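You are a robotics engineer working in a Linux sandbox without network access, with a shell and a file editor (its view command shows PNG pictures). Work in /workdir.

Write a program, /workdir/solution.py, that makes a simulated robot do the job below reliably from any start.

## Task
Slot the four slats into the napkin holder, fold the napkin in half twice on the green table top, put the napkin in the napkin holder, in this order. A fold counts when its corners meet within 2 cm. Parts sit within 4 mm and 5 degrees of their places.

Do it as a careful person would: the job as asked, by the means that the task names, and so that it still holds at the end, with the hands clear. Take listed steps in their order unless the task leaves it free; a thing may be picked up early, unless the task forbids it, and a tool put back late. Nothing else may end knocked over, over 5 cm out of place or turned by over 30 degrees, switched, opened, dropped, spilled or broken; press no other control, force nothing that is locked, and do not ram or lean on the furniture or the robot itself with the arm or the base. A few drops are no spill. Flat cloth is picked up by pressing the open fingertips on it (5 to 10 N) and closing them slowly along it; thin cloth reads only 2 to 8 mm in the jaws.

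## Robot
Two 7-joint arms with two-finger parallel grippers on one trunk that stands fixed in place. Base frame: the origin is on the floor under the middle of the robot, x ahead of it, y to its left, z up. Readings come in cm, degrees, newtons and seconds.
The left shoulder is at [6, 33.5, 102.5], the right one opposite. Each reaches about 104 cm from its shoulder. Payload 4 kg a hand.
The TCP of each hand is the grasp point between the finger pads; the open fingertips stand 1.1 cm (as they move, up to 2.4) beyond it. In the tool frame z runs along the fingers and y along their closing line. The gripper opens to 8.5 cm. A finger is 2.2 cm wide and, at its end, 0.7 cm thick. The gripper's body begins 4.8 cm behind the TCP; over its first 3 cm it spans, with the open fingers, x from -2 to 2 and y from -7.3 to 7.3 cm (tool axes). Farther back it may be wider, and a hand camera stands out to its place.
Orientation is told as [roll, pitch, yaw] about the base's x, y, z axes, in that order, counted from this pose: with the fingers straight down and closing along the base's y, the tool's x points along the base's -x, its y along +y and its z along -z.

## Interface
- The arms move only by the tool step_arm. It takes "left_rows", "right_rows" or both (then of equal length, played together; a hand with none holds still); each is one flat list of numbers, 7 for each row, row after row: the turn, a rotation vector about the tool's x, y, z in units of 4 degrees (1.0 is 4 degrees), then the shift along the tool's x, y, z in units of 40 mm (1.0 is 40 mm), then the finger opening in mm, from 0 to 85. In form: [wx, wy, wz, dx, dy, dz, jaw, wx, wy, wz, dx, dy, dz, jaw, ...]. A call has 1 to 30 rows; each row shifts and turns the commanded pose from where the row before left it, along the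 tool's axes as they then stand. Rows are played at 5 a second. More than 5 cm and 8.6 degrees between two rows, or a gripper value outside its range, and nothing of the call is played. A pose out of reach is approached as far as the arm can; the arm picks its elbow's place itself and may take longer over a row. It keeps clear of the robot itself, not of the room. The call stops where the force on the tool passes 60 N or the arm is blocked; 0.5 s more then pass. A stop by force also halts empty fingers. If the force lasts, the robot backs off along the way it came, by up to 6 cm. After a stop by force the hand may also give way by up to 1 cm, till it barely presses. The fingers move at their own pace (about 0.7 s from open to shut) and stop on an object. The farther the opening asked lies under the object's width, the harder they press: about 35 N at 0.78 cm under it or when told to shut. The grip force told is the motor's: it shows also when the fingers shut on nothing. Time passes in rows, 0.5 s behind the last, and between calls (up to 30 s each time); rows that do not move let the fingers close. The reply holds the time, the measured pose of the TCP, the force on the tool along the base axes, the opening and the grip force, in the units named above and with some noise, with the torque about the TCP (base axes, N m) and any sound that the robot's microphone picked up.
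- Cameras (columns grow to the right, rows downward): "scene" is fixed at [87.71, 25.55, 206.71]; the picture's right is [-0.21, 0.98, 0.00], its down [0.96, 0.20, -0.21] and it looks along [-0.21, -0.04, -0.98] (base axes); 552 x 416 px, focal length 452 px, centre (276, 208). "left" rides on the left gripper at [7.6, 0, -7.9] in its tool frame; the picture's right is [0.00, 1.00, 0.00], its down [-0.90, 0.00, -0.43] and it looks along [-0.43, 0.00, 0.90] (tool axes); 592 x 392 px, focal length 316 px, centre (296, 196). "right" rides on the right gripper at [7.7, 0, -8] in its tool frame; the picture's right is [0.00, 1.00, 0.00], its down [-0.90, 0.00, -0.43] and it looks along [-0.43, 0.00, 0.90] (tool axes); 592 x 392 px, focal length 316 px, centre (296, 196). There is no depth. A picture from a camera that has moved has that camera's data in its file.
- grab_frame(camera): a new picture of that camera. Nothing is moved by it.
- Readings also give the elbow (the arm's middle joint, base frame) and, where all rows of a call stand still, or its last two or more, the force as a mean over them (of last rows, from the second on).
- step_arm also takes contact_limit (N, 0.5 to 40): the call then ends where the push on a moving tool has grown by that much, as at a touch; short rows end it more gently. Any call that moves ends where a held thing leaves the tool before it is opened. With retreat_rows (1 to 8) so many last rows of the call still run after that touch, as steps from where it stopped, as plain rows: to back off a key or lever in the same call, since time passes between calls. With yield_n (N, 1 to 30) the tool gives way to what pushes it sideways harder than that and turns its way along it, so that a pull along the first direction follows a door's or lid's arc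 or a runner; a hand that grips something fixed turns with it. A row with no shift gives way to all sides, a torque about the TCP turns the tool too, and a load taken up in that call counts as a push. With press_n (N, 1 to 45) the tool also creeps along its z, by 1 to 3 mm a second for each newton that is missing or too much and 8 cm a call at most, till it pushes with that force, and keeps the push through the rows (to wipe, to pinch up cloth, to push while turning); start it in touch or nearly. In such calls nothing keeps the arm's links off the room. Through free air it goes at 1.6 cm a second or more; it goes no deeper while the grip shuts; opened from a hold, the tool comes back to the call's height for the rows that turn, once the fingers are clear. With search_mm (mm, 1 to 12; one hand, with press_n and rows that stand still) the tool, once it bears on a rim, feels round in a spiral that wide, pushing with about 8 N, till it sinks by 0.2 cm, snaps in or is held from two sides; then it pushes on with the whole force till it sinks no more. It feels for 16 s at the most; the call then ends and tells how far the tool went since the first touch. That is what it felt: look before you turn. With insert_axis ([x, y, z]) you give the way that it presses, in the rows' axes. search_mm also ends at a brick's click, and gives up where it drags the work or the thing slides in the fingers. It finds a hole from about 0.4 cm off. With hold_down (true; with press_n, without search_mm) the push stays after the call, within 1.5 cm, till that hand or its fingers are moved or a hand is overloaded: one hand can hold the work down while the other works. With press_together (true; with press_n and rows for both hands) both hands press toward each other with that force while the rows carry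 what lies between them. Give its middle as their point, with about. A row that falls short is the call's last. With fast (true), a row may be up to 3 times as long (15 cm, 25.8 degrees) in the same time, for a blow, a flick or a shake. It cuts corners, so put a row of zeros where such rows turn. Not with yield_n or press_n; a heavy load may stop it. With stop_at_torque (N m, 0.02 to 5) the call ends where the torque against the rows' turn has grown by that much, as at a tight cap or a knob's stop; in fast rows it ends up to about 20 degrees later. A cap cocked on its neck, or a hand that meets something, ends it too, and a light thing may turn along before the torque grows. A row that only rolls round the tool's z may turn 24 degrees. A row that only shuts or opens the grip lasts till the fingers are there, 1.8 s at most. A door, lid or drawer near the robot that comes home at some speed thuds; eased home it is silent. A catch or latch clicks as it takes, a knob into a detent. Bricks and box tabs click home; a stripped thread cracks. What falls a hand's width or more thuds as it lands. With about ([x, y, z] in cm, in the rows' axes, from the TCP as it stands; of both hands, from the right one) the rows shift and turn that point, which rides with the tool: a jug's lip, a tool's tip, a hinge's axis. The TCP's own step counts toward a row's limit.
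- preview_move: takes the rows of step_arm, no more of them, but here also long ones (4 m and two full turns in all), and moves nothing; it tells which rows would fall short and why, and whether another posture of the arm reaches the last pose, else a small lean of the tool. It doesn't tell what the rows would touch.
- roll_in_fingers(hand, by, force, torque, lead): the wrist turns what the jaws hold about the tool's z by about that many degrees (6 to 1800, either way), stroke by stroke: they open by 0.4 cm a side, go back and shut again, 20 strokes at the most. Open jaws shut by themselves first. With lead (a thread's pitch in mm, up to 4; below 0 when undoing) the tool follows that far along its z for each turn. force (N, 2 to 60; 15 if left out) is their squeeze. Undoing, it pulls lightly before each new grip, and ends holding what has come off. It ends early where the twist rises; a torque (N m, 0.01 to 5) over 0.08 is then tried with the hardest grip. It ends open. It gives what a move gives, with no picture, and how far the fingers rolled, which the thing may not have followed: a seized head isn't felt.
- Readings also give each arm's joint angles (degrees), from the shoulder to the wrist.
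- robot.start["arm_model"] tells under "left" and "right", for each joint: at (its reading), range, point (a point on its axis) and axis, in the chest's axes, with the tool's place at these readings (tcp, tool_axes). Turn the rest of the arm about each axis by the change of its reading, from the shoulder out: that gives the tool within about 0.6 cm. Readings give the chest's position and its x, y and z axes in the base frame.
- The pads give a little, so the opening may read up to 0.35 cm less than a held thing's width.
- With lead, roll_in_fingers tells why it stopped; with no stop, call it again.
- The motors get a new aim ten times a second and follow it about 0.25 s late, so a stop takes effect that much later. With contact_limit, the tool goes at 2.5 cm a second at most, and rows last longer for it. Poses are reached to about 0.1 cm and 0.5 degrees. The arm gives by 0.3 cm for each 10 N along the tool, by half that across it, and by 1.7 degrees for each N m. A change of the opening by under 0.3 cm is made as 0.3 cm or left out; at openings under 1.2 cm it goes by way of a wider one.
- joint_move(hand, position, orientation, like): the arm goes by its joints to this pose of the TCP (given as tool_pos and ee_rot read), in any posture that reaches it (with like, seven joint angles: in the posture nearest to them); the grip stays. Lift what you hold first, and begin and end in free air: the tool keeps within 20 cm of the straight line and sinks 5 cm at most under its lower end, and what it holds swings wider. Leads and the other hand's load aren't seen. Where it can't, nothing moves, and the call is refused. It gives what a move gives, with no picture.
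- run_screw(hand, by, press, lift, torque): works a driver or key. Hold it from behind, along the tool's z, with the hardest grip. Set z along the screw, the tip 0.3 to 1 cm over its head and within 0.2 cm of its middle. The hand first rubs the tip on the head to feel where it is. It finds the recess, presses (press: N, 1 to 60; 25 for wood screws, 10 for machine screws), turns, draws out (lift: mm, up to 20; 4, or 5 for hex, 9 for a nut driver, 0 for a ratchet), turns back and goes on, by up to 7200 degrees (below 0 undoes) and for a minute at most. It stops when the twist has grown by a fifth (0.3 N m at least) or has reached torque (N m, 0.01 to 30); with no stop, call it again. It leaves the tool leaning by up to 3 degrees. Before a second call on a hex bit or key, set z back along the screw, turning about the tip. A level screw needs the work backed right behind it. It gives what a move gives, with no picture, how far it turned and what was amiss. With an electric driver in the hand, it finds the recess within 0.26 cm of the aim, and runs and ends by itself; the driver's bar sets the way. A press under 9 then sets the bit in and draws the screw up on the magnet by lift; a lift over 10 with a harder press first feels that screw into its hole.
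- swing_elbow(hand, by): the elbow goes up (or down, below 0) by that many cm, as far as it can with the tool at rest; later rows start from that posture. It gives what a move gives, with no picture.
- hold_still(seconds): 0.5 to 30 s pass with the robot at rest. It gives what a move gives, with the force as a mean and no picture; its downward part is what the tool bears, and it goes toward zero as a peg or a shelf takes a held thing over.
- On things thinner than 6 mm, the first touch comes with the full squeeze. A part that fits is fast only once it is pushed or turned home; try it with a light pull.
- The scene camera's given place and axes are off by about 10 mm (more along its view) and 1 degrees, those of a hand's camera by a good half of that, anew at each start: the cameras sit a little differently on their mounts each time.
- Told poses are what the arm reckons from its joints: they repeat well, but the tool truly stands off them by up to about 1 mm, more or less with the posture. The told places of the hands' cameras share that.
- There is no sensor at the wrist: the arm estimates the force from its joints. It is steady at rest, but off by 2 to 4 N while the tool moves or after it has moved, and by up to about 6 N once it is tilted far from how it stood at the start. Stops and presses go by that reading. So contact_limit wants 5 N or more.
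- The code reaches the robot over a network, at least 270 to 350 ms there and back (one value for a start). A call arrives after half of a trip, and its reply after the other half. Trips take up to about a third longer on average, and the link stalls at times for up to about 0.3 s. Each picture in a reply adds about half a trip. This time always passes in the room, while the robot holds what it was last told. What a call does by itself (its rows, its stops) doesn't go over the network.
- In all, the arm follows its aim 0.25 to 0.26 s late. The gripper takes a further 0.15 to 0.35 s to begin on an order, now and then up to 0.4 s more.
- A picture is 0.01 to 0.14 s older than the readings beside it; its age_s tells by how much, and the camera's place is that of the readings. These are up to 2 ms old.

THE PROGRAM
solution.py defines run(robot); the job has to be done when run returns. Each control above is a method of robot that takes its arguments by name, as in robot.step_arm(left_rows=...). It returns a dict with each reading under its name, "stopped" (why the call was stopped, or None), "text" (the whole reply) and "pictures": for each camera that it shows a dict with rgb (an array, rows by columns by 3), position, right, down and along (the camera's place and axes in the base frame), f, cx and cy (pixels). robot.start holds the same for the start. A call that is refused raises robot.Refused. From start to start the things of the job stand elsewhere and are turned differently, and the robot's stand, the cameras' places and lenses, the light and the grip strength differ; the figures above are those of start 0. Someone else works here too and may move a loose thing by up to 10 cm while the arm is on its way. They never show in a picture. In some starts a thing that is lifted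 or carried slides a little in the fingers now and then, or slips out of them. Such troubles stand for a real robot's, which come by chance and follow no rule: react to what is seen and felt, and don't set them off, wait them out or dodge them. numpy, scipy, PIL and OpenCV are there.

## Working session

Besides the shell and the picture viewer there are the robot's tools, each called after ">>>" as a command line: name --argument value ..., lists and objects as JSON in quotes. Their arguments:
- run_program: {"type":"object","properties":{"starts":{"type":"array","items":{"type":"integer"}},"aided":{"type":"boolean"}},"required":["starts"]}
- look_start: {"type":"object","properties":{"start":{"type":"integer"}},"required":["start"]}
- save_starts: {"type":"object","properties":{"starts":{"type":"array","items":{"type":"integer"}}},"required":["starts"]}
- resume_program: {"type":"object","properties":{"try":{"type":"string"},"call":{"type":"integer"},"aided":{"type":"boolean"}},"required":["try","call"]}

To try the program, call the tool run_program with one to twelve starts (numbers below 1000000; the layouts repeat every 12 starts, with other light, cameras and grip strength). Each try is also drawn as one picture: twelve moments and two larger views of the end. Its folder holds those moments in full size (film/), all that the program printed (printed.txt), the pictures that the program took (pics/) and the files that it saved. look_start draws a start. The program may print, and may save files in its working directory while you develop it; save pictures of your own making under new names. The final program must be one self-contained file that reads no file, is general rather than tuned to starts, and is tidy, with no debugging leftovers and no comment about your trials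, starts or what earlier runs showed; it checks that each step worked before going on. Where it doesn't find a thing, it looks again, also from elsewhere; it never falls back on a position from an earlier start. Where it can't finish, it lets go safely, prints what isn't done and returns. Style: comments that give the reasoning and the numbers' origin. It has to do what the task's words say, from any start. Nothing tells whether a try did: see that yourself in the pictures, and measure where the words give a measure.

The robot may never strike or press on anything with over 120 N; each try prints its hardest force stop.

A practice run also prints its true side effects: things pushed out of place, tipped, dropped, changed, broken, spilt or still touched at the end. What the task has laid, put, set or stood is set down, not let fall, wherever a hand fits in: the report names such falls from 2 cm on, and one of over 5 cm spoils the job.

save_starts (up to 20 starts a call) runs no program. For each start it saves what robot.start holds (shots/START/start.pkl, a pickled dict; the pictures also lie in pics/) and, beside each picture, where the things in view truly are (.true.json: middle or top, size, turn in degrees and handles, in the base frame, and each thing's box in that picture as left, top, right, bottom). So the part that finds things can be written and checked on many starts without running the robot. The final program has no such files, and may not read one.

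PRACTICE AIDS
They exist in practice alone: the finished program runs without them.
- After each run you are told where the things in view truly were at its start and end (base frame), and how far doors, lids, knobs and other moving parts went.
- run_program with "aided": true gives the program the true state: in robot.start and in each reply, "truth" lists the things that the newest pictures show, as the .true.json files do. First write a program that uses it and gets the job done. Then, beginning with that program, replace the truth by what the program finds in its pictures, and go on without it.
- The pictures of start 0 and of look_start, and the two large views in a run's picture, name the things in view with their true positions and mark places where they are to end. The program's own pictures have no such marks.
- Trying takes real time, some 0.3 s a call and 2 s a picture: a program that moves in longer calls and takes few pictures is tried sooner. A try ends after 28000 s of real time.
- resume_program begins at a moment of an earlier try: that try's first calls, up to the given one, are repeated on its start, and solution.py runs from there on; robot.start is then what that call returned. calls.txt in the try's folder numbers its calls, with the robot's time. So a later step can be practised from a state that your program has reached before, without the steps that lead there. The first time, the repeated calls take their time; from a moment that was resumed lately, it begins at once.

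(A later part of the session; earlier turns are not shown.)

```bash
cd /workdir; cat dev/dbg.py dev/c4.py dev/e15.py; cat dev/mock.py
```

```text
import pickle
LOG=open('log.txt','w')
def log(*a): LOG.write(' '.join(str(np.round(x,2).tolist()) if isinstance(x,(np.ndarray,np.floating,float)) else str(x) for x in a)+'\n'); LOG.flush()
LAY={(66.6,-10.3):0,(68.3,-7.4):1,(67.8,-7.4):2,(73.1,-8.2):3,(71.3,-13.0):4,(64.1,-9.2):5,(70.8,-8.5):6,(74.6,-11.8):7,(66.6,-6.0):8,(72.5,-11.8):9,(71.2,-7.2):10,(69.6,-6.3):11}
def thing(r,name,key='centre'): return [t for t in r['truth'] if t['name']==name and key in t]
_play=Arms.play
def play(s,rows,**o):
    ok=_play(s,rows,**o)
    for l in s.reading['text'].split('\n'):
        if 'stops so far' not in l and not l.startswith(('time','left_','right_','chest','left joints','right joints')): log('     >',s.reading['time'],l)
    return ok
Arms.play=play
def show(b,tag,hs=HANDS):
    L=b.reading
    log(tag,'t',L['time'],*[f"| {h[0]} {L[h+'_tool_pos']} {split_axes(b.pose(h)[1]).round(1).tolist()} F{L[h+'_contact_force']} w{L[h+'_width']} g{L[h+'_gripper_force']}" for h in hs])
def grab(b,c): return b.robot.grab_frame(camera=c)
def nap(b,tag='',cam='scene'):
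    n=thing(grab(b,cam),'napkin')
    if not n: log('  no napkin'); return
    n=n[0]; C=np.array(n['own_corners'])
    D=np.linalg.norm(C[:,None]-C[None],axis=2)
    log('   napkin',tag,n['own_corners'],'top',n['top_z'],'open',n['lies_open'],'D',np.sort(D[np.triu_indices(4,1)]).round(1).tolist()); return C
def lin(a,b,n): return [np.array(a,float)+(np.array(b,float)-np.array(a,float))*t for t in np.linspace(0,1,n+1)[1:]]
UP=np.array([0,0,1.0]); TABLE=74.0
def nrm(v): v=np.array(v,float); v[2]=0; return v/np.linalg.norm(v)
def tip_pose(tip,axes,jaw=0.0):
    "tip: xy of fingertips' middle, z of their lowest edge"
    drop=1.1*abs(axes[2,0])+(jaw/2+.7)*abs(axes[2,1])
    return np.asarray(tip,float)+UP*drop-axes[:,2]*tip_reach(jaw),axes
def easy(b,h,tip,head,least=0,jaw=0.0,want=1.5):
    d=nrm(np.asarray(tip)-b.shoulder[h]); best=None
    if np.ndim(least)==0: least=[least,0]
    for t in sorted(np.arange(-30,62,1.0),key=abs):
        p=tip_pose(tip,join_axes([head,least[0]+t*d[0],least[1]+t*d[1]]),jaw); m=b.margin(h,*p)
        if m>=want: return (*p,jaw)
        if best is None or m>best[0]: best=m,(*p,jaw)
    return best[1]
def go(b,ways,step=4):
    t=b.reading['time']; ok=b.follow(ways,step)
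    log('   margins',[round(float(min(b.margin(h,*w[:2]) for w in ways[h])),1) for h in ways],'n',max(map(len,ways.values())),'lean',[round(max(np.hypot(*split_axes(w[1])[1:]) for w in ways[h])) for h in ways],'dt',round(b.reading['time']-t,1),*[(h[0],w[0].round().tolist(),np.round(b.posture(h,*w[:2])).tolist()) for h in ways for w in [min(ways[h],key=lambda w:b.margin(h,*w[:2]))] if b.margin(h,*w[:2])<1])
def upright(b,h,g,head,W):
    for t in range(0,50,2):
        for s in (1,-1):
            R=aim(head,s*t)
            if min(b.margin(h,*tip_pose(g+UP*z,R,W)) for z in (0,3))>.4: return R
    return aim(head)
def pinch(b,G,H,W,F=8):
    R={h:upright(b,h,G[h],H[h],W) for h in G}
    go(b,{h:[easy(b,h,G[h]+UP*8,H[h],0,W),(*tip_pose(G[h]+UP*2,R[h],W),W)] for h in G},3)
    b.follow({h:[(*tip_pose(G[h]+UP*.25,R[h],W),W)] for h in G},1)
    b.grip(G,*[W]*5,press_n=F); show(b,'pressed',G)
    b.grip(G,*np.linspace(W,0,int(W/.6)+1)[1:],0,0,press_n=F); show(b,'closed',G)
    p={h:b.pose(h) for h in G}
    b.follow({h:[(p[h][0]+[0,0,1.2],p[h][1])] for h in G},.4)
def rect(c,size,yaw):
    a,d=unit(yaw)*size[0]/2,unit(yaw+90)*size[1]/2; c=np.array(c,float)
    return np.array([c+a+d,c-a+d,c-a-d,c+a-d])[:,:2]
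def gap(P,Q):
    best=-1e9
    for X in (P,Q):
        for i in (0,1):
            n=X[i+1]-X[i]; n=n/np.linalg.norm(n)
            best=max(best,(P@n).min()-(Q@n).max(),(Q@n).min()-(P@n).max())
    return best
def obstacles(truth): return [rect(t['centre'],t['size'],t['yaw']) for t in truth if 'centre' in t and t['name'] in('napkin holder','side slat','slotted block')]
def free_place(obs,size,want):
    best=None
    for x in np.arange(want[0],want[0]+10,.5):
        for y in np.arange(want[1]-8,want[1]+8,.5):
            g=min(gap(rect([x,y,0],size,0),o) for o in obs)
            s=min(g,2.0)-.1*(x-want[0])-.03*abs(y-want[1])
            if best is None or s>best[0]: best=s,x,y,g
    log('place',best); return np.array([best[1],best[2],74.1])
X=np.array([1.,0,0]); Y=np.array([0,1.,0]); RIM=50.3; SG={'left':.5,'right':-.5}
def rim_axes(head,t,s): return turn_by([0,-t,0])@turn_by([s,0,0])@aim(head)
def at(tip,R,w=0.0): return (np.asarray(tip,float)-R[:,2]*tip_reach(w),R,w)
def lead(R):
    "from the middle of the fingertips' line to its leading corner, within the plane across y"
    d=R[:,2]*[1,0,1]; d/=np.linalg.norm(d); return d*1.1*abs(R[:,0]@d)
def upward(R): return R[:,1]*np.sign(R[2,1])
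def scoop(b,ys,R,tag):
    P={h:np.array([RIM-.2,ys[h],74.5])-lead(R[h]) for h in ys}
    def low(h,dx,dz,w): return at(P[h]+[dx,0,dz]+upward(R[h])*w/2,R[h],w)
    go(b,{h:[low(h,-5,3,6.5),low(h,-4.0,-3.0,6.5),low(h,-1.2,-2.9,6.5)] for h in ys},2.5)
    b.follow({h:[low(h,-1.2*k,-2.9*k,6.5*k) for k in np.linspace(1,0,10)[1:]]+[low(h,0,0,0)]*3 for h in ys}); show(b,'closed',ys)
    nap(b,tag,list(ys)[0]); return P
def drag(b,G,D,H,F,tag):
    R={h:upright(b,h,G[h],H[h],0) for h in G}
    go(b,{h:[(*tip_pose(G[h]+UP*5,R[h]),0),(*tip_pose(G[h]+UP*.5,R[h]),0)] for h in G},3)
    b.grip(G,0,0,0,0,0,0,press_n=F); pp={h:b.pose(h) for h in G}
    b.follow({h:[(pp[h][0]+D[h],pp[h][1])] for h in G},.8,press_n=F); show(b,'dragged',G); pp={h:b.pose(h) for h in G}
    b.follow({h:[(pp[h][0]+UP*1.5,pp[h][1]),(pp[h][0]-pp[h][1][:,2]*7,pp[h][1],6)] for h in G},2)
    return nap(b,tag,list(G)[0])
def sweep(b,h,pin,u,head,W,F):
    g=np.array([*(pin-u*W/2)[:2],74.0]); R=upright(b,h,g,head,W)
    go(b,{h:[(*tip_pose(g+UP*8,R,W),W),(*tip_pose(g+UP*2,R,W),W)]},3)
    b.follow({h:[(*tip_pose(g+UP*.3,R,W),W)]},1)
    b.grip([h],*[W]*5,press_n=F); p,R=b.pose(h)
    b.follow({h:[(p+u*(W-w)/2,R,w) for w in list(np.linspace(W,0,int(W/.55)+1)[1:])+[0,0]]},press_n=F); show(b,'closed',[h]); p,R=b.pose(h)
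    t=p+R[:,2]*2.42; t[2]=74.1; return t
def slide_off(b,hands):
    pp={h:b.pose(h) for h in hands}; W={}
    for h in hands:
        p,R=pp[h]; p=p+upward(R)*.8
        W[h]=[(p,R,1.6),(p,R,1.6),(p,R,1.6),(p-X*1,R),(p-X*2,R),(p-X*3,R),(p-X*4,R),(p-X*5+UP*2,R,5),(p-X*3+UP*8,R,5)]
    b.follow(W)
def run(robot):
    b=Arms(robot); mock='mock' in robot.start
    Hd=thing(robot.start,'napkin holder')[0]
    L=LAY[tuple(Hd['centre'][:2])]
    drape,F,test4={0:(0,6,1),1:(1,6,0),2:(0,12,1),3:(2,6,0),4:(3,6,0),5:(0,3,1),7:(1,6,0),9:(0,20,0)}[L]; OV=2.7; hem=OV-.2
    log('variant',L,drape,F,test4)
    C=np.array(thing(robot.start,'napkin')[0]['own_corners']); c=C.mean(0)
    def corner(sx,sy): return C[np.argmax((C-c)@[sx,sy,0])]
    E={'left':corner(-1,1)-Y*1.6,'right':corner(-1,-1)+Y*1.6}; H={'left':90,'right':90}
    b.follow({'left':[([50,45,98],aim(90,0))],'right':[([50,5,98],aim(90,10))]})
    C=drag(b,{h:E[h]+X*4.5 for h in E},{h:X*(RIM-OV-E[h][0]) for h in E},H,6,'rim')
    c=C.mean(0); R={'left':rim_axes(90,33,-15),'right':rim_axes(90,33,0)}
    P=scoop(b,{'left':corner(-1,1)[1]-1.8,'right':corner(-1,-1)[1]+1.6},R,'f1got'); grab(b,'right')
    yc=(P['left'][1]+P['right'][1])/2; y1=26.5; Lh=32.3-hem
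    def ways(keys): return {h:[at(P[h]+[k[0]+.2,k[1]-yc-.2*SG[h],k[2]-.5],R[h]) for k in keys] for h in HANDS}
    k0=[-.2,yc,.5]
    if not drape:
        e=4.0; k2=[e-2.5,y1,Lh+2]; k3=[e+19,y1,Lh-17.65]
        go(b,ways(lin(k0,[3,yc,18],9)+lin([3,yc,18],k2,9))); nap(b,'f1hang','left')
        go(b,ways(lin(k2,k3,22)))
    else:
        S=Lh-OV; k2=[-3,y1,Lh+2]; k3=[16.5,y1,S-14]; ka=[-2,y1,S+.3]; kb={1:[7,y1,S-2],2:[6,y1,S-1],3:[6,y1,S-3.2]}[drape]
        go(b,ways(lin(k0,[2,yc,18],9)+lin([2,yc,18],k2,9)+lin(k2,ka,4))); robot.hold_still(seconds=1); nap(b,'f1hang','left')
        go(b,ways(lin(ka,[3,y1,S-.2],5)+lin([3,y1,S-.2],kb,4)+lin(kb,k3,16)))
    C=nap(b,'f1half','left'); grab(b,'right')
    if mock: C=np.array([[RIM-2.7,y1+16,74],[RIM-2.7,y1-16,74],[70,0,80],[70,0,80]])
    low=C[np.argsort(C[:,2])[:2]]; low=low[np.argsort(-low[:,1])]; W={}
    ex=np.where(low[:,0]<RIM,RIM-np.hypot(RIM-low[:,0],74.1-low[:,2]),low[:,0])
    for i,h in enumerate(HANDS):
        p0=P[h]+[k3[0]+.2,k3[1]-yc,k3[2]-.5]; p2=np.array([ex[i]+hem,low[i,1]+(-1.8,1.6)[i],74.7 if drape else 74.8])-lead(R[h]); p1=p2+UP*1.2
        W[h]=[at(p,R[h]) for p in [p0+(p1-p0)*t+(UP-X)*.707*4*t*(1-t) for t in np.linspace(0,1,15)[1:]]+lin(p1,p2,2)]
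    go(b,W); nap(b,'f1down','left'); grab(b,'right')
    slide_off(b,HANDS); C=nap(b,'f1','left'); grab(b,'right')
    if mock: C=np.array([[RIM-2.7,y1+16,74],[RIM-2.7,y1-16,74]]*2)
    def ends(C):
        o=np.argsort(-C[:,1]); D=C.copy(); D[:,0]=np.where(C[:,0]<RIM,RIM-np.hypot(RIM-C[:,0],74.1-C[:,2]),C[:,0]); D[:,2]=74.1
        return D[o[:2]],D[o[2:]]
    A,B=ends(C)
    if not drape:
        E={'left':A.mean(0)-Y*2,'right':B.mean(0)+Y*2}
        C2=drag(b,{h:E[h]+X*4.5 for h in E},{h:X*(RIM-OV-E[h][0]) for h in E},H,F,'f1rim')
        if not mock: A,B=ends(C2)
    # fold 2
    a=A.mean(0); R0=rim_axes(-90,45,20); yl=A[:,1].min()-1.5
    b.move('left',([62,52,92],aim(0),5))
    b.move('right',at([46,30,84],rim_axes(90,45,0),7),at([46,36,84],rim_axes(-90,45,20),7))
    pl=sweep(b,'left',a+X*13.6-Y*3.3,-Y,0,4.6,12)
    pr=scoop(b,{'right':yl},{'right':R0},'f2got')['right']
    d0=np.array([.6157,0,-.788]); m=(a[1]+B[:,1].mean())/2
    def arc(p,q,k): return p+(q-p)*k+UP*abs(q[1]-p[1])*.40*(1-abs(2*k-1)**1.5)
    def both(ks,ql,qr,n): return {'left':[at(arc(pl,ql,k),aim(0)) for k in ks],'right':[at(arc(pr,qr,k),rim_axes(-90-180*k,45-7*k,20*(1-2*k))) for k in ks]}
    def targets(B): return pl+(B.mean(0)-a)*[1,0,0]+Y*(B[:,1].mean()+a[1]-2*pl[1])+UP*.5, pr+(B.mean(0)-a)*[1,0,0]+Y*(B[:,1].mean()+a[1]-2*pr[1])+UP*.35
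    ks=np.linspace(0,1,27)[1:]
    go(b,both(ks[:17],*targets(B),0)); C=nap(b,'f2half','right'); grab(b,'left')
    if not mock: B=ends(C)[1]
    go(b,both(ks[17:],*targets(B),0)); nap(b,'f2down','right'); grab(b,'left')
    p,Rl=b.pose('left')
    b.follow({'left':[(p-Y*w/2,Rl,w) for w in (1.3,2.2,3.1,4,4.6,4.6)]+[(p-Y*2.3+UP*3,Rl),(p+Y*4+UP*12,Rl)]})
    slide_off(b,['right']); C=nap(b,'f2','right'); grab(b,'left')
    if mock: C=np.array([B[0]]*4)
    if np.ptp(C[:,:2],axis=0).max()>4: return
    S=np.vstack(ends(C)); s=S.mean(0)
    if test4:
        G={'left':s+[6,13,0],'right':s+[6,2.2,0]}; b.move('left',([60,35,88],aim(90),0))
        for d,tag in ((4,'f2in'),(-4,'f2out')):
            for h in G:
                drag(b,{h:G[h]},{h:X*d},{'left':90,'right':-90},F,tag); G[h]=G[h]+X*d
                break
            break
        return
    R={'left':rim_axes(90,30,-25),'right':rim_axes(90,30,0)}
    b.follow({'left':[at([50,s[1]+22,86],R['left'],7)],'right':[at([46,s[1],84],R['right'],7)]})
    P=scoop(b,{'left':s[1]+13.8,'right':S[:,1].max()+1.4},R,'f3got'); grab(b,'right')
    c=(P['left']+P['right'])/2; turn=-50+(Hd['yaw']+50)%90; u3=unit(turn); hc=np.array([*Hd['centre'][:2],75.0])
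    def ways(keys): return {h:[easy(b,h,k[:3]+turn_z(k[3])@(P[h]-c),90+k[3],turn_z(k[3])@[k[4],(k[5] if h=='left' else k[6]),0]) for k in keys] for h in HANDS}
    k0=[*c,0,28,-26,0];k1=[*(c+X*5+UP*13),0,15,-20,4];k1b=[*(c+X*6+UP*20),0,10,-16,6];k2=[*(hc+u3*7.5+UP*19),turn,10,-16,6];k3=[*(hc+u3*7.5+UP*14.5),turn,10,-16,6];k4=[*(hc-u3*5.2+UP*2.2),turn,10,-16,6];k5=[*(hc-u3*5.2+UP*.7),turn,10,-16,6]
    go(b,ways(lin(k0,k1,8)+lin(k1,k1b,3))); nap(b,'f3hang','left')
    go(b,ways(lin(k1b,k2,18)+lin(k2,k3,3))); nap(b,'f3over','left')
    go(b,ways(lin(k3,k4,14)+lin(k4,k5,2))); nap(b,'f3down','left')
    pp={h:b.pose(h) for h in HANDS}
    b.follow({h:[(pp[h][0],pp[h][1],1.6)]*3+[(pp[h][0]-pp[h][1][:,2]*k,pp[h][1]) for k in (1,2,3,4,8,12)] for h in HANDS})
    nap(b,'f3','left'); grab(b,'right')
"""dry run: kinematic robot with frozen truth and pictures. usage: mock.py [starts]"""
import sys,pickle,json,glob,runpy,os,copy,numpy as np,builtins,symtable
from scipy.spatial.transform import Rotation as Rot
D=np.diag([-1.,1,-1])
class Mock:
    class Refused(Exception): pass
    def __init__(s,n):
        s.start=pickle.load(open(f'/workdir/shots/{n}/start.pkl','rb'))
        s.start['truth']=json.load(open(glob.glob(f'/workdir/shots/{n}/pics/*scene.true.json')[0]))['things']
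        s.start['mock']=1; s.r=dict(s.start); s.calls=0
    def step_arm(s,**k):
        s.r=r=dict(s.r); n=0; s.calls+=1
        for h in('left','right'):
            if h+'_rows' not in k: continue
            rows=np.array(k[h+'_rows']).reshape(-1,7); assert 1<=len(rows)<=30 and n in(0,len(rows)); n=len(rows)
            p=np.array(r[h+'_tool_pos'],float); R=Rot.from_euler('xyz',r[h+'_ee_rot'],degrees=True).as_matrix()@D
            for w in rows:
                assert np.linalg.norm(w[3:6])*4<=5 and np.linalg.norm(w[:3])*4<=8.6 and 0<=w[6]<=85,w
                p=p+R@w[3:6]*4; R=R@Rot.from_rotvec(w[:3]*4,degrees=True).as_matrix()
            r[h+'_tool_pos']=p.tolist(); r[h+'_ee_rot']=Rot.from_matrix(R@D).as_euler('xyz',degrees=True).tolist(); r[h+'_width']=max(.2,rows[-1][6]/10)
        r['time']=r['time']+n*.2+.9; r['stopped']=None; r['text']=''; return r
    def grab_frame(s,camera): return s.r
    def hold_still(s,seconds): return s.r
def names(f):
    src=open(f).read(); top=symtable.symtable(src,f,'exec'); known={x.get_name() for x in top.get_symbols() if x.is_assigned() or x.is_imported() or x.is_namespace()}|set(dir(builtins))
    def walk(t):
        for x in t.get_symbols():
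            if x.is_global() and x.is_referenced() and x.get_name() not in known: print('UNDEFINED',x.get_name(),'in',t.get_name())
        for c in t.get_children(): walk(c)
    walk(top)
if __name__=='__main__':
    names('/workdir/solution.py'); os.makedirs('/tmp/mock',exist_ok=True); os.chdir('/tmp/mock')
    for n in sys.argv[1:]:
        m=Mock(int(n)); runpy.run_path('/workdir/solution.py')['run'](m); print(n,'ok',m.calls,'calls',round(m.r['time']),'s',[l.strip()[8:].split(' n ')[0] for l in open('log.txt') if 'margins' in l][:14])
```

```bash
cd /workdir; cat dev/reach.py dev/mm.py dev/sum2.py; ls shots/0 shots/0/pics; cat shots/0/pics/*scene.true.json; cat shots/0/pics/*left.json; ls runs | tail -12
```

```text
import json,numpy as np
for i in range(12):
    t=json.load(open(f'/workdir/shots/{i}/pics/000_scene.true.json'))['things']
    H=t[0]; c=np.array(H['centre'][:2]); yaw=(H['yaw']+45)%90-45
    out=f'{i:2d} {c} {yaw:4.0f} '
    for k in range(4):
        a=np.radians(yaw+90*k); n=np.array([np.cos(a),np.sin(a)]); u=np.array([-n[1],n[0]])
        m=c+10.55*n
        out+=' |'
        for h,s in (('L',np.array([6,33.5])),('R',np.array([6,-33.5]))):
            d=abs((m-s)@n); al=abs((m-s)@u)
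            res=[]
            for off in (0,4):
                for th in range(0,70):
                    w=np.array([d,al-off-31*np.sin(np.radians(th)),78+31*np.cos(np.radians(th))-102.5])
                    if np.linalg.norm(w)<72.8: break
                else: th=-1
                res.append(th)
            out+=f' {h} d{d:3.0f} t{res[0]:2d}/{res[1]:2d}'
    print(out)
import sys,glob
from PIL import Image, ImageDraw
# usage: mm.py runglob from to cams cols scale [crop l t r b]
runs=sorted(glob.glob(f'/workdir/runs/{sys.argv[1]}'))
a,b,cams,cols,sc=int(sys.argv[2]),int(sys.argv[3]),sys.argv[4],int(sys.argv[5]),float(sys.argv[6])
crop=tuple(map(int,sys.argv[7:11])) if len(sys.argv)>7 else None
w,h=(592,416 if 's' in cams else 392) if not crop else (crop[2]-crop[0],crop[3]-crop[1])
w,h=int(w*sc),int(h*sc); cells=[]
for run in runs:
    fs=sorted([f for f in glob.glob(run+'/pics/*.png') if a<=int(f.split('/')[-1].split('_')[0])<=b and f.split('_')[-1][0] in cams],key=lambda f:int(f.split('/')[-1].split('_')[0]))
    cells+=fs+[None]*(-len(fs)%cols)
W=Image.new('RGB',(w*cols,h*(len(cells)//cols)))
for i,f in enumerate(cells):
    if f is None: continue
    im=Image.open(f).convert('RGB')
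    if crop: im=im.crop(crop)
    im=im.resize((int(im.width*sc),int(im.height*sc)),Image.LANCZOS); ImageDraw.Draw(im).text((3,3),f.split('/')[-3][4:]+' '+f.split('/')[-1][:-4],fill=(255,255,0))
    W.paste(im,((i%cols)*w,(i//cols)*h))
W.save('/workdir/z.png'); print(len(cells),W.size)
import sys,glob,re,ast,numpy as np
for d in sorted(glob.glob(f'/workdir/runs/{sys.argv[1]}*'),key=lambda s:int(s.split('start')[-1])):
    out=[]
    for l in open(d+'/log.txt'):
        if l.startswith('variant'): print('==',d.split('_')[-1],l.strip())
        m=re.match(r'\s*napkin (\S+) (\[\[.*\]\]) top',l)
        if m and any(re.fullmatch(p,m[1]) for p in sys.argv[2:]):
            C=np.array(ast.literal_eval(m[2])); C[:,2]-=74
            print('  ',m[1].ljust(8),' | '.join(' '.join(f'{x:.1f}' for x in c) for c in C))
        if '>' in l and 'stop' in sys.argv[2:]: print(l.rstrip()[:140])
shots/0:
pics
start.pkl

shots/0/pics:
000_left.json
000_left.png
000_left.true.json
000_right.json
000_right.png
000_right.true.json
000_scene.json
000_scene.png
000_scene.true.json
{"time_s": 0.0, "things": [{"name": "napkin holder", "centre": [66.6, -10.3, 76.1], "size": [24.0, 24.0, 4.2], "yaw": -163.0, "tilt": 0, "foot_top_z": [74.0, 78.2], "box": [120, 160, 208, 249]}, {"name": "side slat", "centre": [60.1, 56.7, 76.6], "size": [19.3, 0.9, 4.0], "yaw": -126.0, "tilt": 0, "foot_top_z": [74.6, 78.6], "box": [367, 200, 419, 252]}, {"name": "side slat", "centre": [62.8, 54.7, 76.6], "size": [19.3, 0.9, 4.0], "yaw": -126.0, "tilt": 0, "foot_top_z": [74.6, 78.6], "box": [359, 208, 411, 259]}, {"name": "side slat", "centre": [65.6, 52.7, 76.6], "size": [19.3, 0.9, 4.0], "yaw": -126.0, "tilt": 0, "foot_top_z": [74.6, 78.6], "box": [350, 215, 402, 267]}, {"name": "side slat", "centre": [68.3, 50.7, 76.6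], "size": [19.3, 0.9, 4.0], "yaw": -126.0, "tilt": 0, "foot_top_z": [74.6, 78.6], "box": [342, 223, 394, 276]}, {"name": "napkin", "centre": [67.0, 25.1, 74.0], "corners": [[50.0, 10.1, 74.1], [82.2, 8.5, 74.1], [83.2, 40.8, 74.1], [51.0, 42.4, 74.1]], "top_z": 74.1, "own_corners": [[51.0, 42.4, 74.1], [50.0, 10.1, 74.1], [82.2, 8.5, 74.1], [83.2, 40.8, 74.1]], "lies_open": 1.0, "box": [215, 166, 347, 294]}, {"name": "green table top", "top": [79.8, 25.0, 74.0], "size": [119.0, 59.0], "yaw": -90.0}, {"name": "napkin holder", "top": [66.6, -10.3, 75.0], "size": [19.4, 19.4], "yaw": -163.0}, {"name": "slotted block", "centre": [64.2, 53.7, 74.9], "size": [14.0, 13.2, 1.8], "yaw": -126.0, "tilt": 0, "foot_top_z": [74.0, 75.8], "box": [346, 206, 411, 271]}]}{"position": [36.08, 55.73, 116.81], "right": [0.001, 1.0, -0.001], "down": [0.9029, -0.0005, 0.43], "along": [0.43, -0.0013, -0.9029], "f": 316.3, "cx": 296.0, "cy": 196.0, "age_s": 0.107}013_start8
013_start9
014_start3
014_start5
015_start0
015_start1
015_start2
015_start3
015_start4
015_start5
015_start7
015_start9
```

View /workdir/m_scene.png

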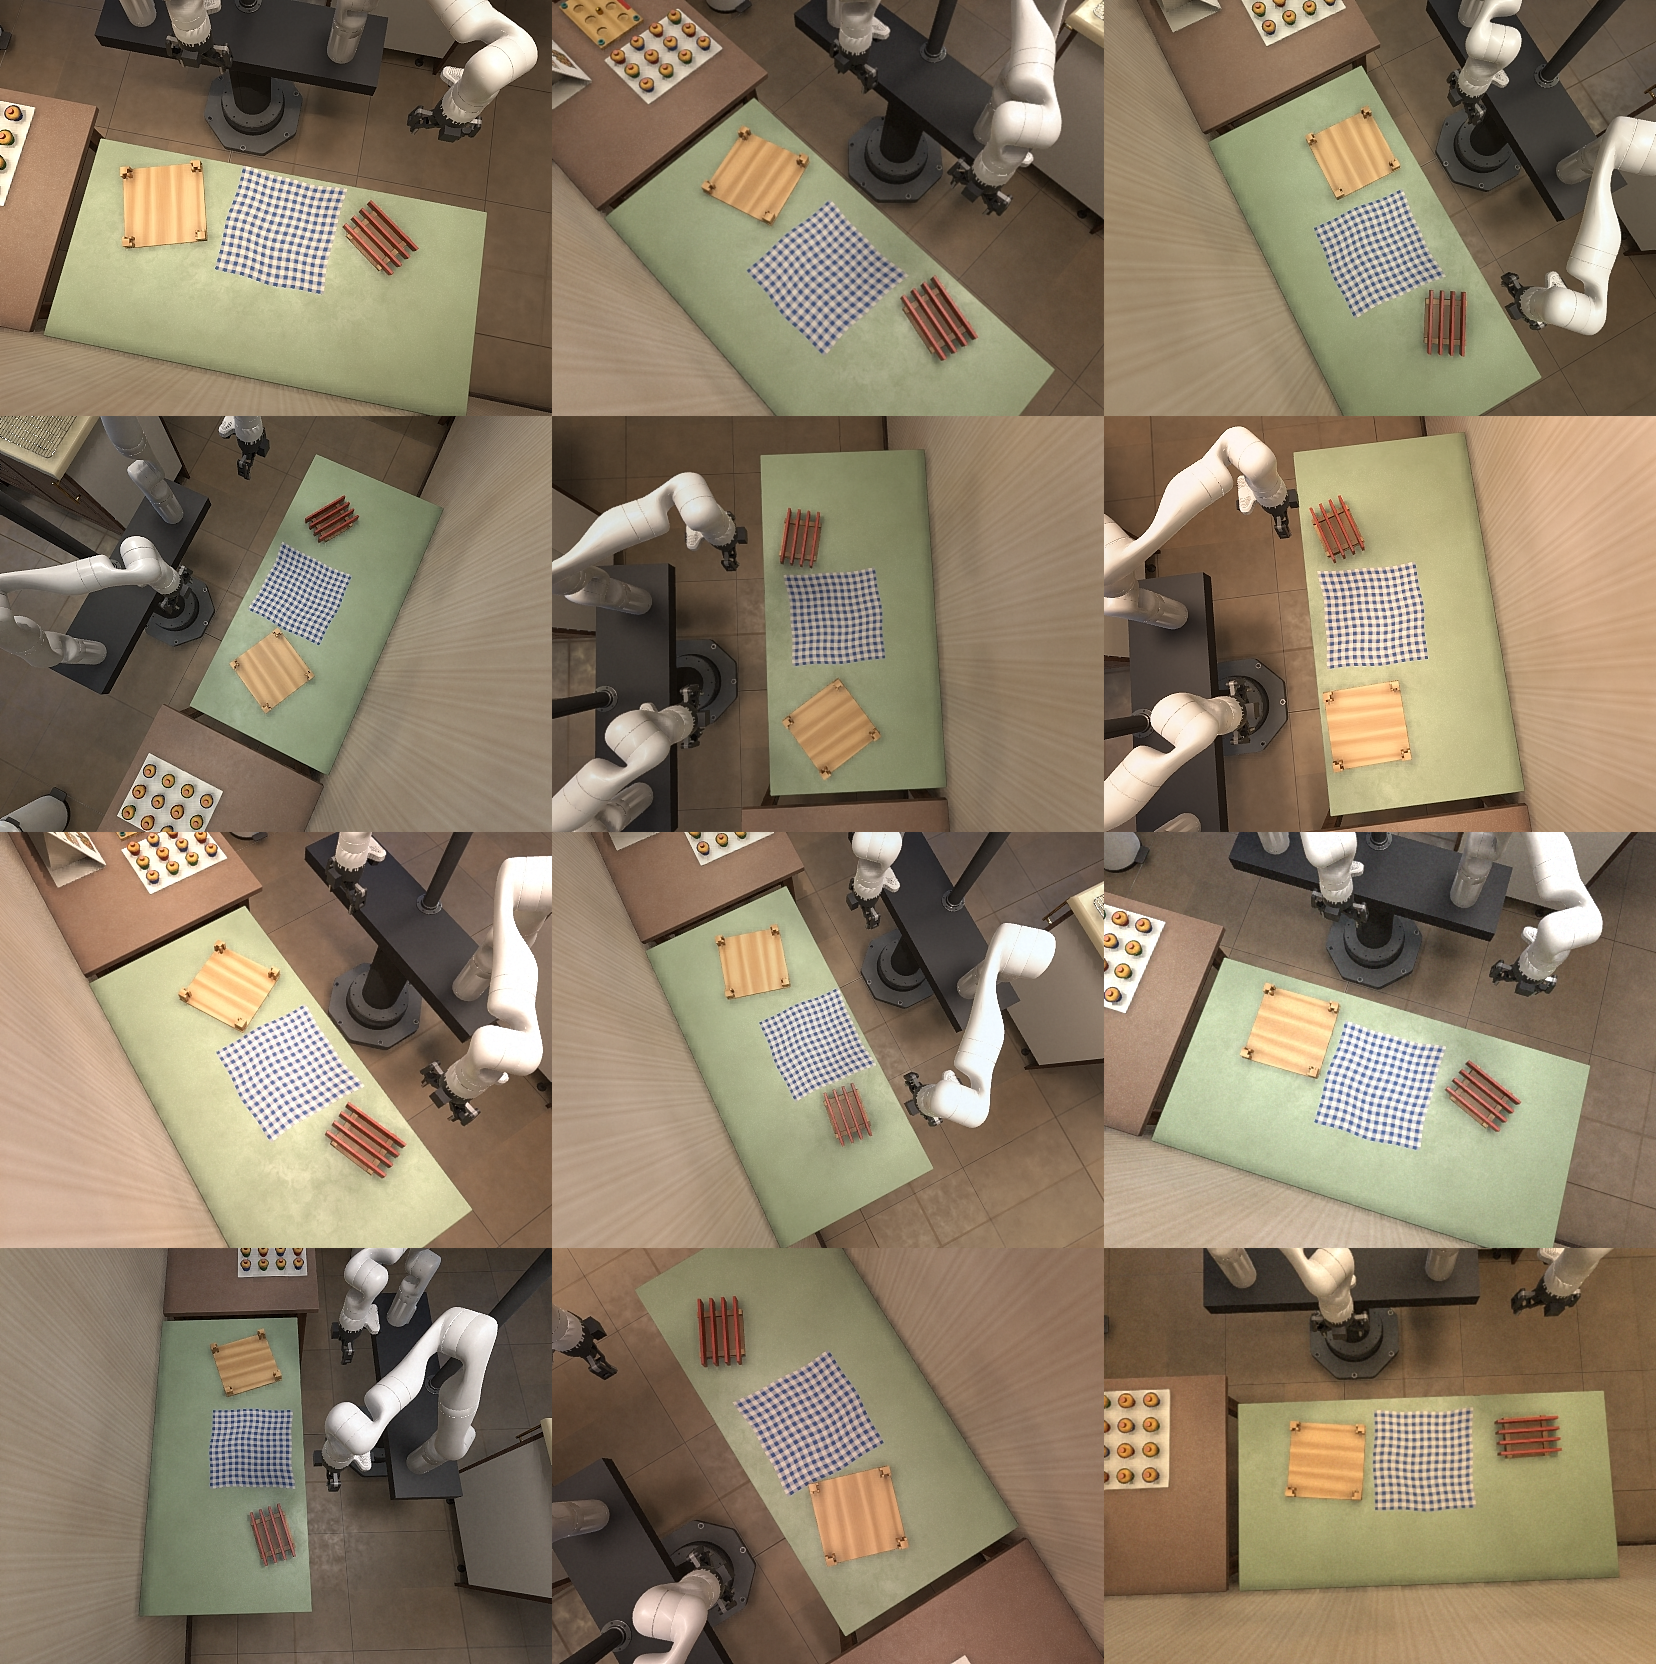

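View /workdir/start0/pics/000_scene.png

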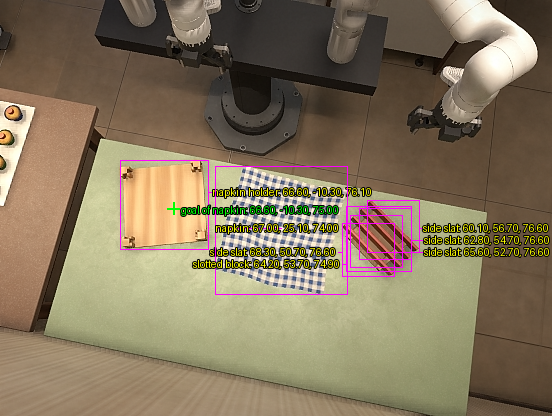

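```bash
cd /workdir; python3 dev/reach.py; ls runs; for d in runs/001*; do ls $d/pics | wc -l; done
```

```text
 0 [ 66.6 -10.3]   17  | L d 56 t25/17 R d 75 t-1/-1 | L d 49 t 0/ 0 R d 15 t 0/ 0 | L d 35 t 0/ 0 R d 54 t 0/ 0 | L d 70 t-1/45 R d  6 t 0/ 0
 1 [68.3 -7.4]   18  | L d 57 t26/18 R d 78 t-1/-1 | L d 48 t 0/ 0 R d 16 t 0/ 0 | L d 36 t 0/ 0 R d 57 t 0/ 0 | L d 69 t48/37 R d  5 t 0/ 0
 2 [67.8 -7.4]   -1  | L d 73 t-1/-1 R d 72 t31/24 | L d 29 t 0/ 0 R d 38 t 0/ 0 | L d 52 t 0/ 0 R d 51 t 0/ 0 | L d 50 t20/12 R d 17 t 0/ 0
 3 [73.1 -8.2]  -27  | L d 89 t-1/-1 R d 59 t20/13 | L d  4 t12/ 5 R d 64 t25/18 | L d 68 t 0/ 0 R d 38 t 0/ 0 | L d 17 t16/ 8 R d 42 t 0/ 0
 4 [ 71.3 -13. ]   34  | L d 39 t26/19 R d 76 t-1/-1 | L d 65 t 0/ 0 R d  9 t 0/ 0 | L d 18 t 9/ 2 R d 55 t 0/ 0 | L d 86 t-1/-1 R d 30 t 0/ 0
 5 [64.1 -9.2]    2  | L d 67 t33/25 R d 69 t 3/ 0 | L d 34 t 0/ 0 R d 33 t 0/ 0 | L d 46 t 0/ 0 R d 48 t 0/ 0 | L d 55 t18/11 R d 12 t 0/ 0
 6 [70.8 -8.5]   28  | L d 48 t25/17 R d 80 t-1/-1 | L d 57 t 0/ 0 R d  2 t 0/ 0 | L d 27 t 1/ 0 R d 58 t 0/ 0 | L d 78 t-1/-1 R d 19 t 0/ 0
 7 [ 74.6 -11.8]  -15  | L d 89 t-1/-1 R d 71 t53/40 | L d 15 t14/ 6 R d 49 t14/ 7 | L d 67 t 0/ 0 R d 50 t 0/ 0 | L d 37 t30/22 R d 28 t 0/ 0
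 8 [66.6 -6. ]    1  | L d 70 t47/36 R d 72 t27/20 | L d 30 t 0/ 0 R d 37 t 0/ 0 | L d 49 t 0/ 0 R d 51 t 0/ 0 | L d 51 t16/ 9 R d 16 t 0/ 0
 9 [ 72.5 -11.8]   18  | L d 60 t46/36 R d 81 t-1/-1 | L d 53 t 0/ 0 R d 11 t 0/ 0 | L d 39 t 5/ 0 R d 59 t 0/ 0 | L d 74 t-1/-1 R d 10 t 0/ 0
10 [71.2 -7.2]  -18  | L d 85 t-1/-1 R d 64 t22/15 | L d  8 t 5/ 0 R d 56 t14/ 7 | L d 64 t 0/ 0 R d 43 t 0/ 0 | L d 29 t16/ 8 R d 35 t 0/ 0
11 [69.6 -6.3]   -5  | L d 77 t-1/-1 R d 72 t39/30 | L d 24 t 0/ 0 R d 43 t 6/ 0 | L d 56 t 0/ 0 R d 50 t 0/ 0 | L d 45 t18/11 R d 22 t 0/ 0
002_start0
003_start5
004_start5
005_start5
005_start6
005_start9
006_start3
006_start5
006_start6
006_start9
007_start0
007_start10
007_start11
007_start3
007_start4
007_start5
007_start6
007_start9
008_start2
008_start3
008_start4
008_start5
008_start6
008_start9
009_start0
009_start1
009_start10
009_start11
009_start2
009_start3
009_start4
009_start5
009_start6
009_start7
009_start8
009_start9
010_start0
010_start1
010_start2
010_start3
010_start4
010_start5
010_start7
010_start8
010_start9
011_start0
011_start1
011_start2
011_start3
011_start4
011_start5
011_start7
011_start9
012_start0
012_start1
012_start11
012_start2
012_start3
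012_start4
012_start5
012_start7
012_start9
013_start0
013_start1
013_start10
013_start11
013_start2
013_start3
013_start4
013_start5
013_start6
013_start7
013_start8
013_start9
014_start3
014_start5
015_start0
015_start1
015_start2
015_start3
015_start4
015_start5
015_start7
015_start9
0ls: cannot access 'runs/001*/pics': No such file or directory
```

```bash
cd /workdir; ls runs/002_start0/pics | head -30; head -12 runs/015_start9/calls.txt | cut -c1-200; df -h /workdir | tail -1; cat runs/015_start9/printed.txt | head -20; python3 dev/mm.py '002_start0' 0 99 lr 3 0.9
```

```text
000_left.json
000_left.png
000_right.json
000_right.png
000_scene.json
000_scene.png
002_right.json
002_right.png
004_right.json
004_right.png
007_right.json
007_right.png
010_right.json
010_right.png
012_right.json
012_right.png
015_right.json
015_right.png
017_left.json
017_left.png
020_left.json
020_left.png
1 3.3 s step_arm
2 5.9 s step_arm
3 8.0 s step_arm
4 10.4 s step_arm
5 12.1 s step_arm
6 12.5 s grab_frame
7 16.8 s step_arm
8 20.0 s step_arm
9 20.3 s grab_frame
10 20.8 s grab_frame
11 25.3 s step_arm
12 25.7 s grab_frame
/dev/vda        252G  2.2G   79G   3% /
12 (1596, 1408)
```

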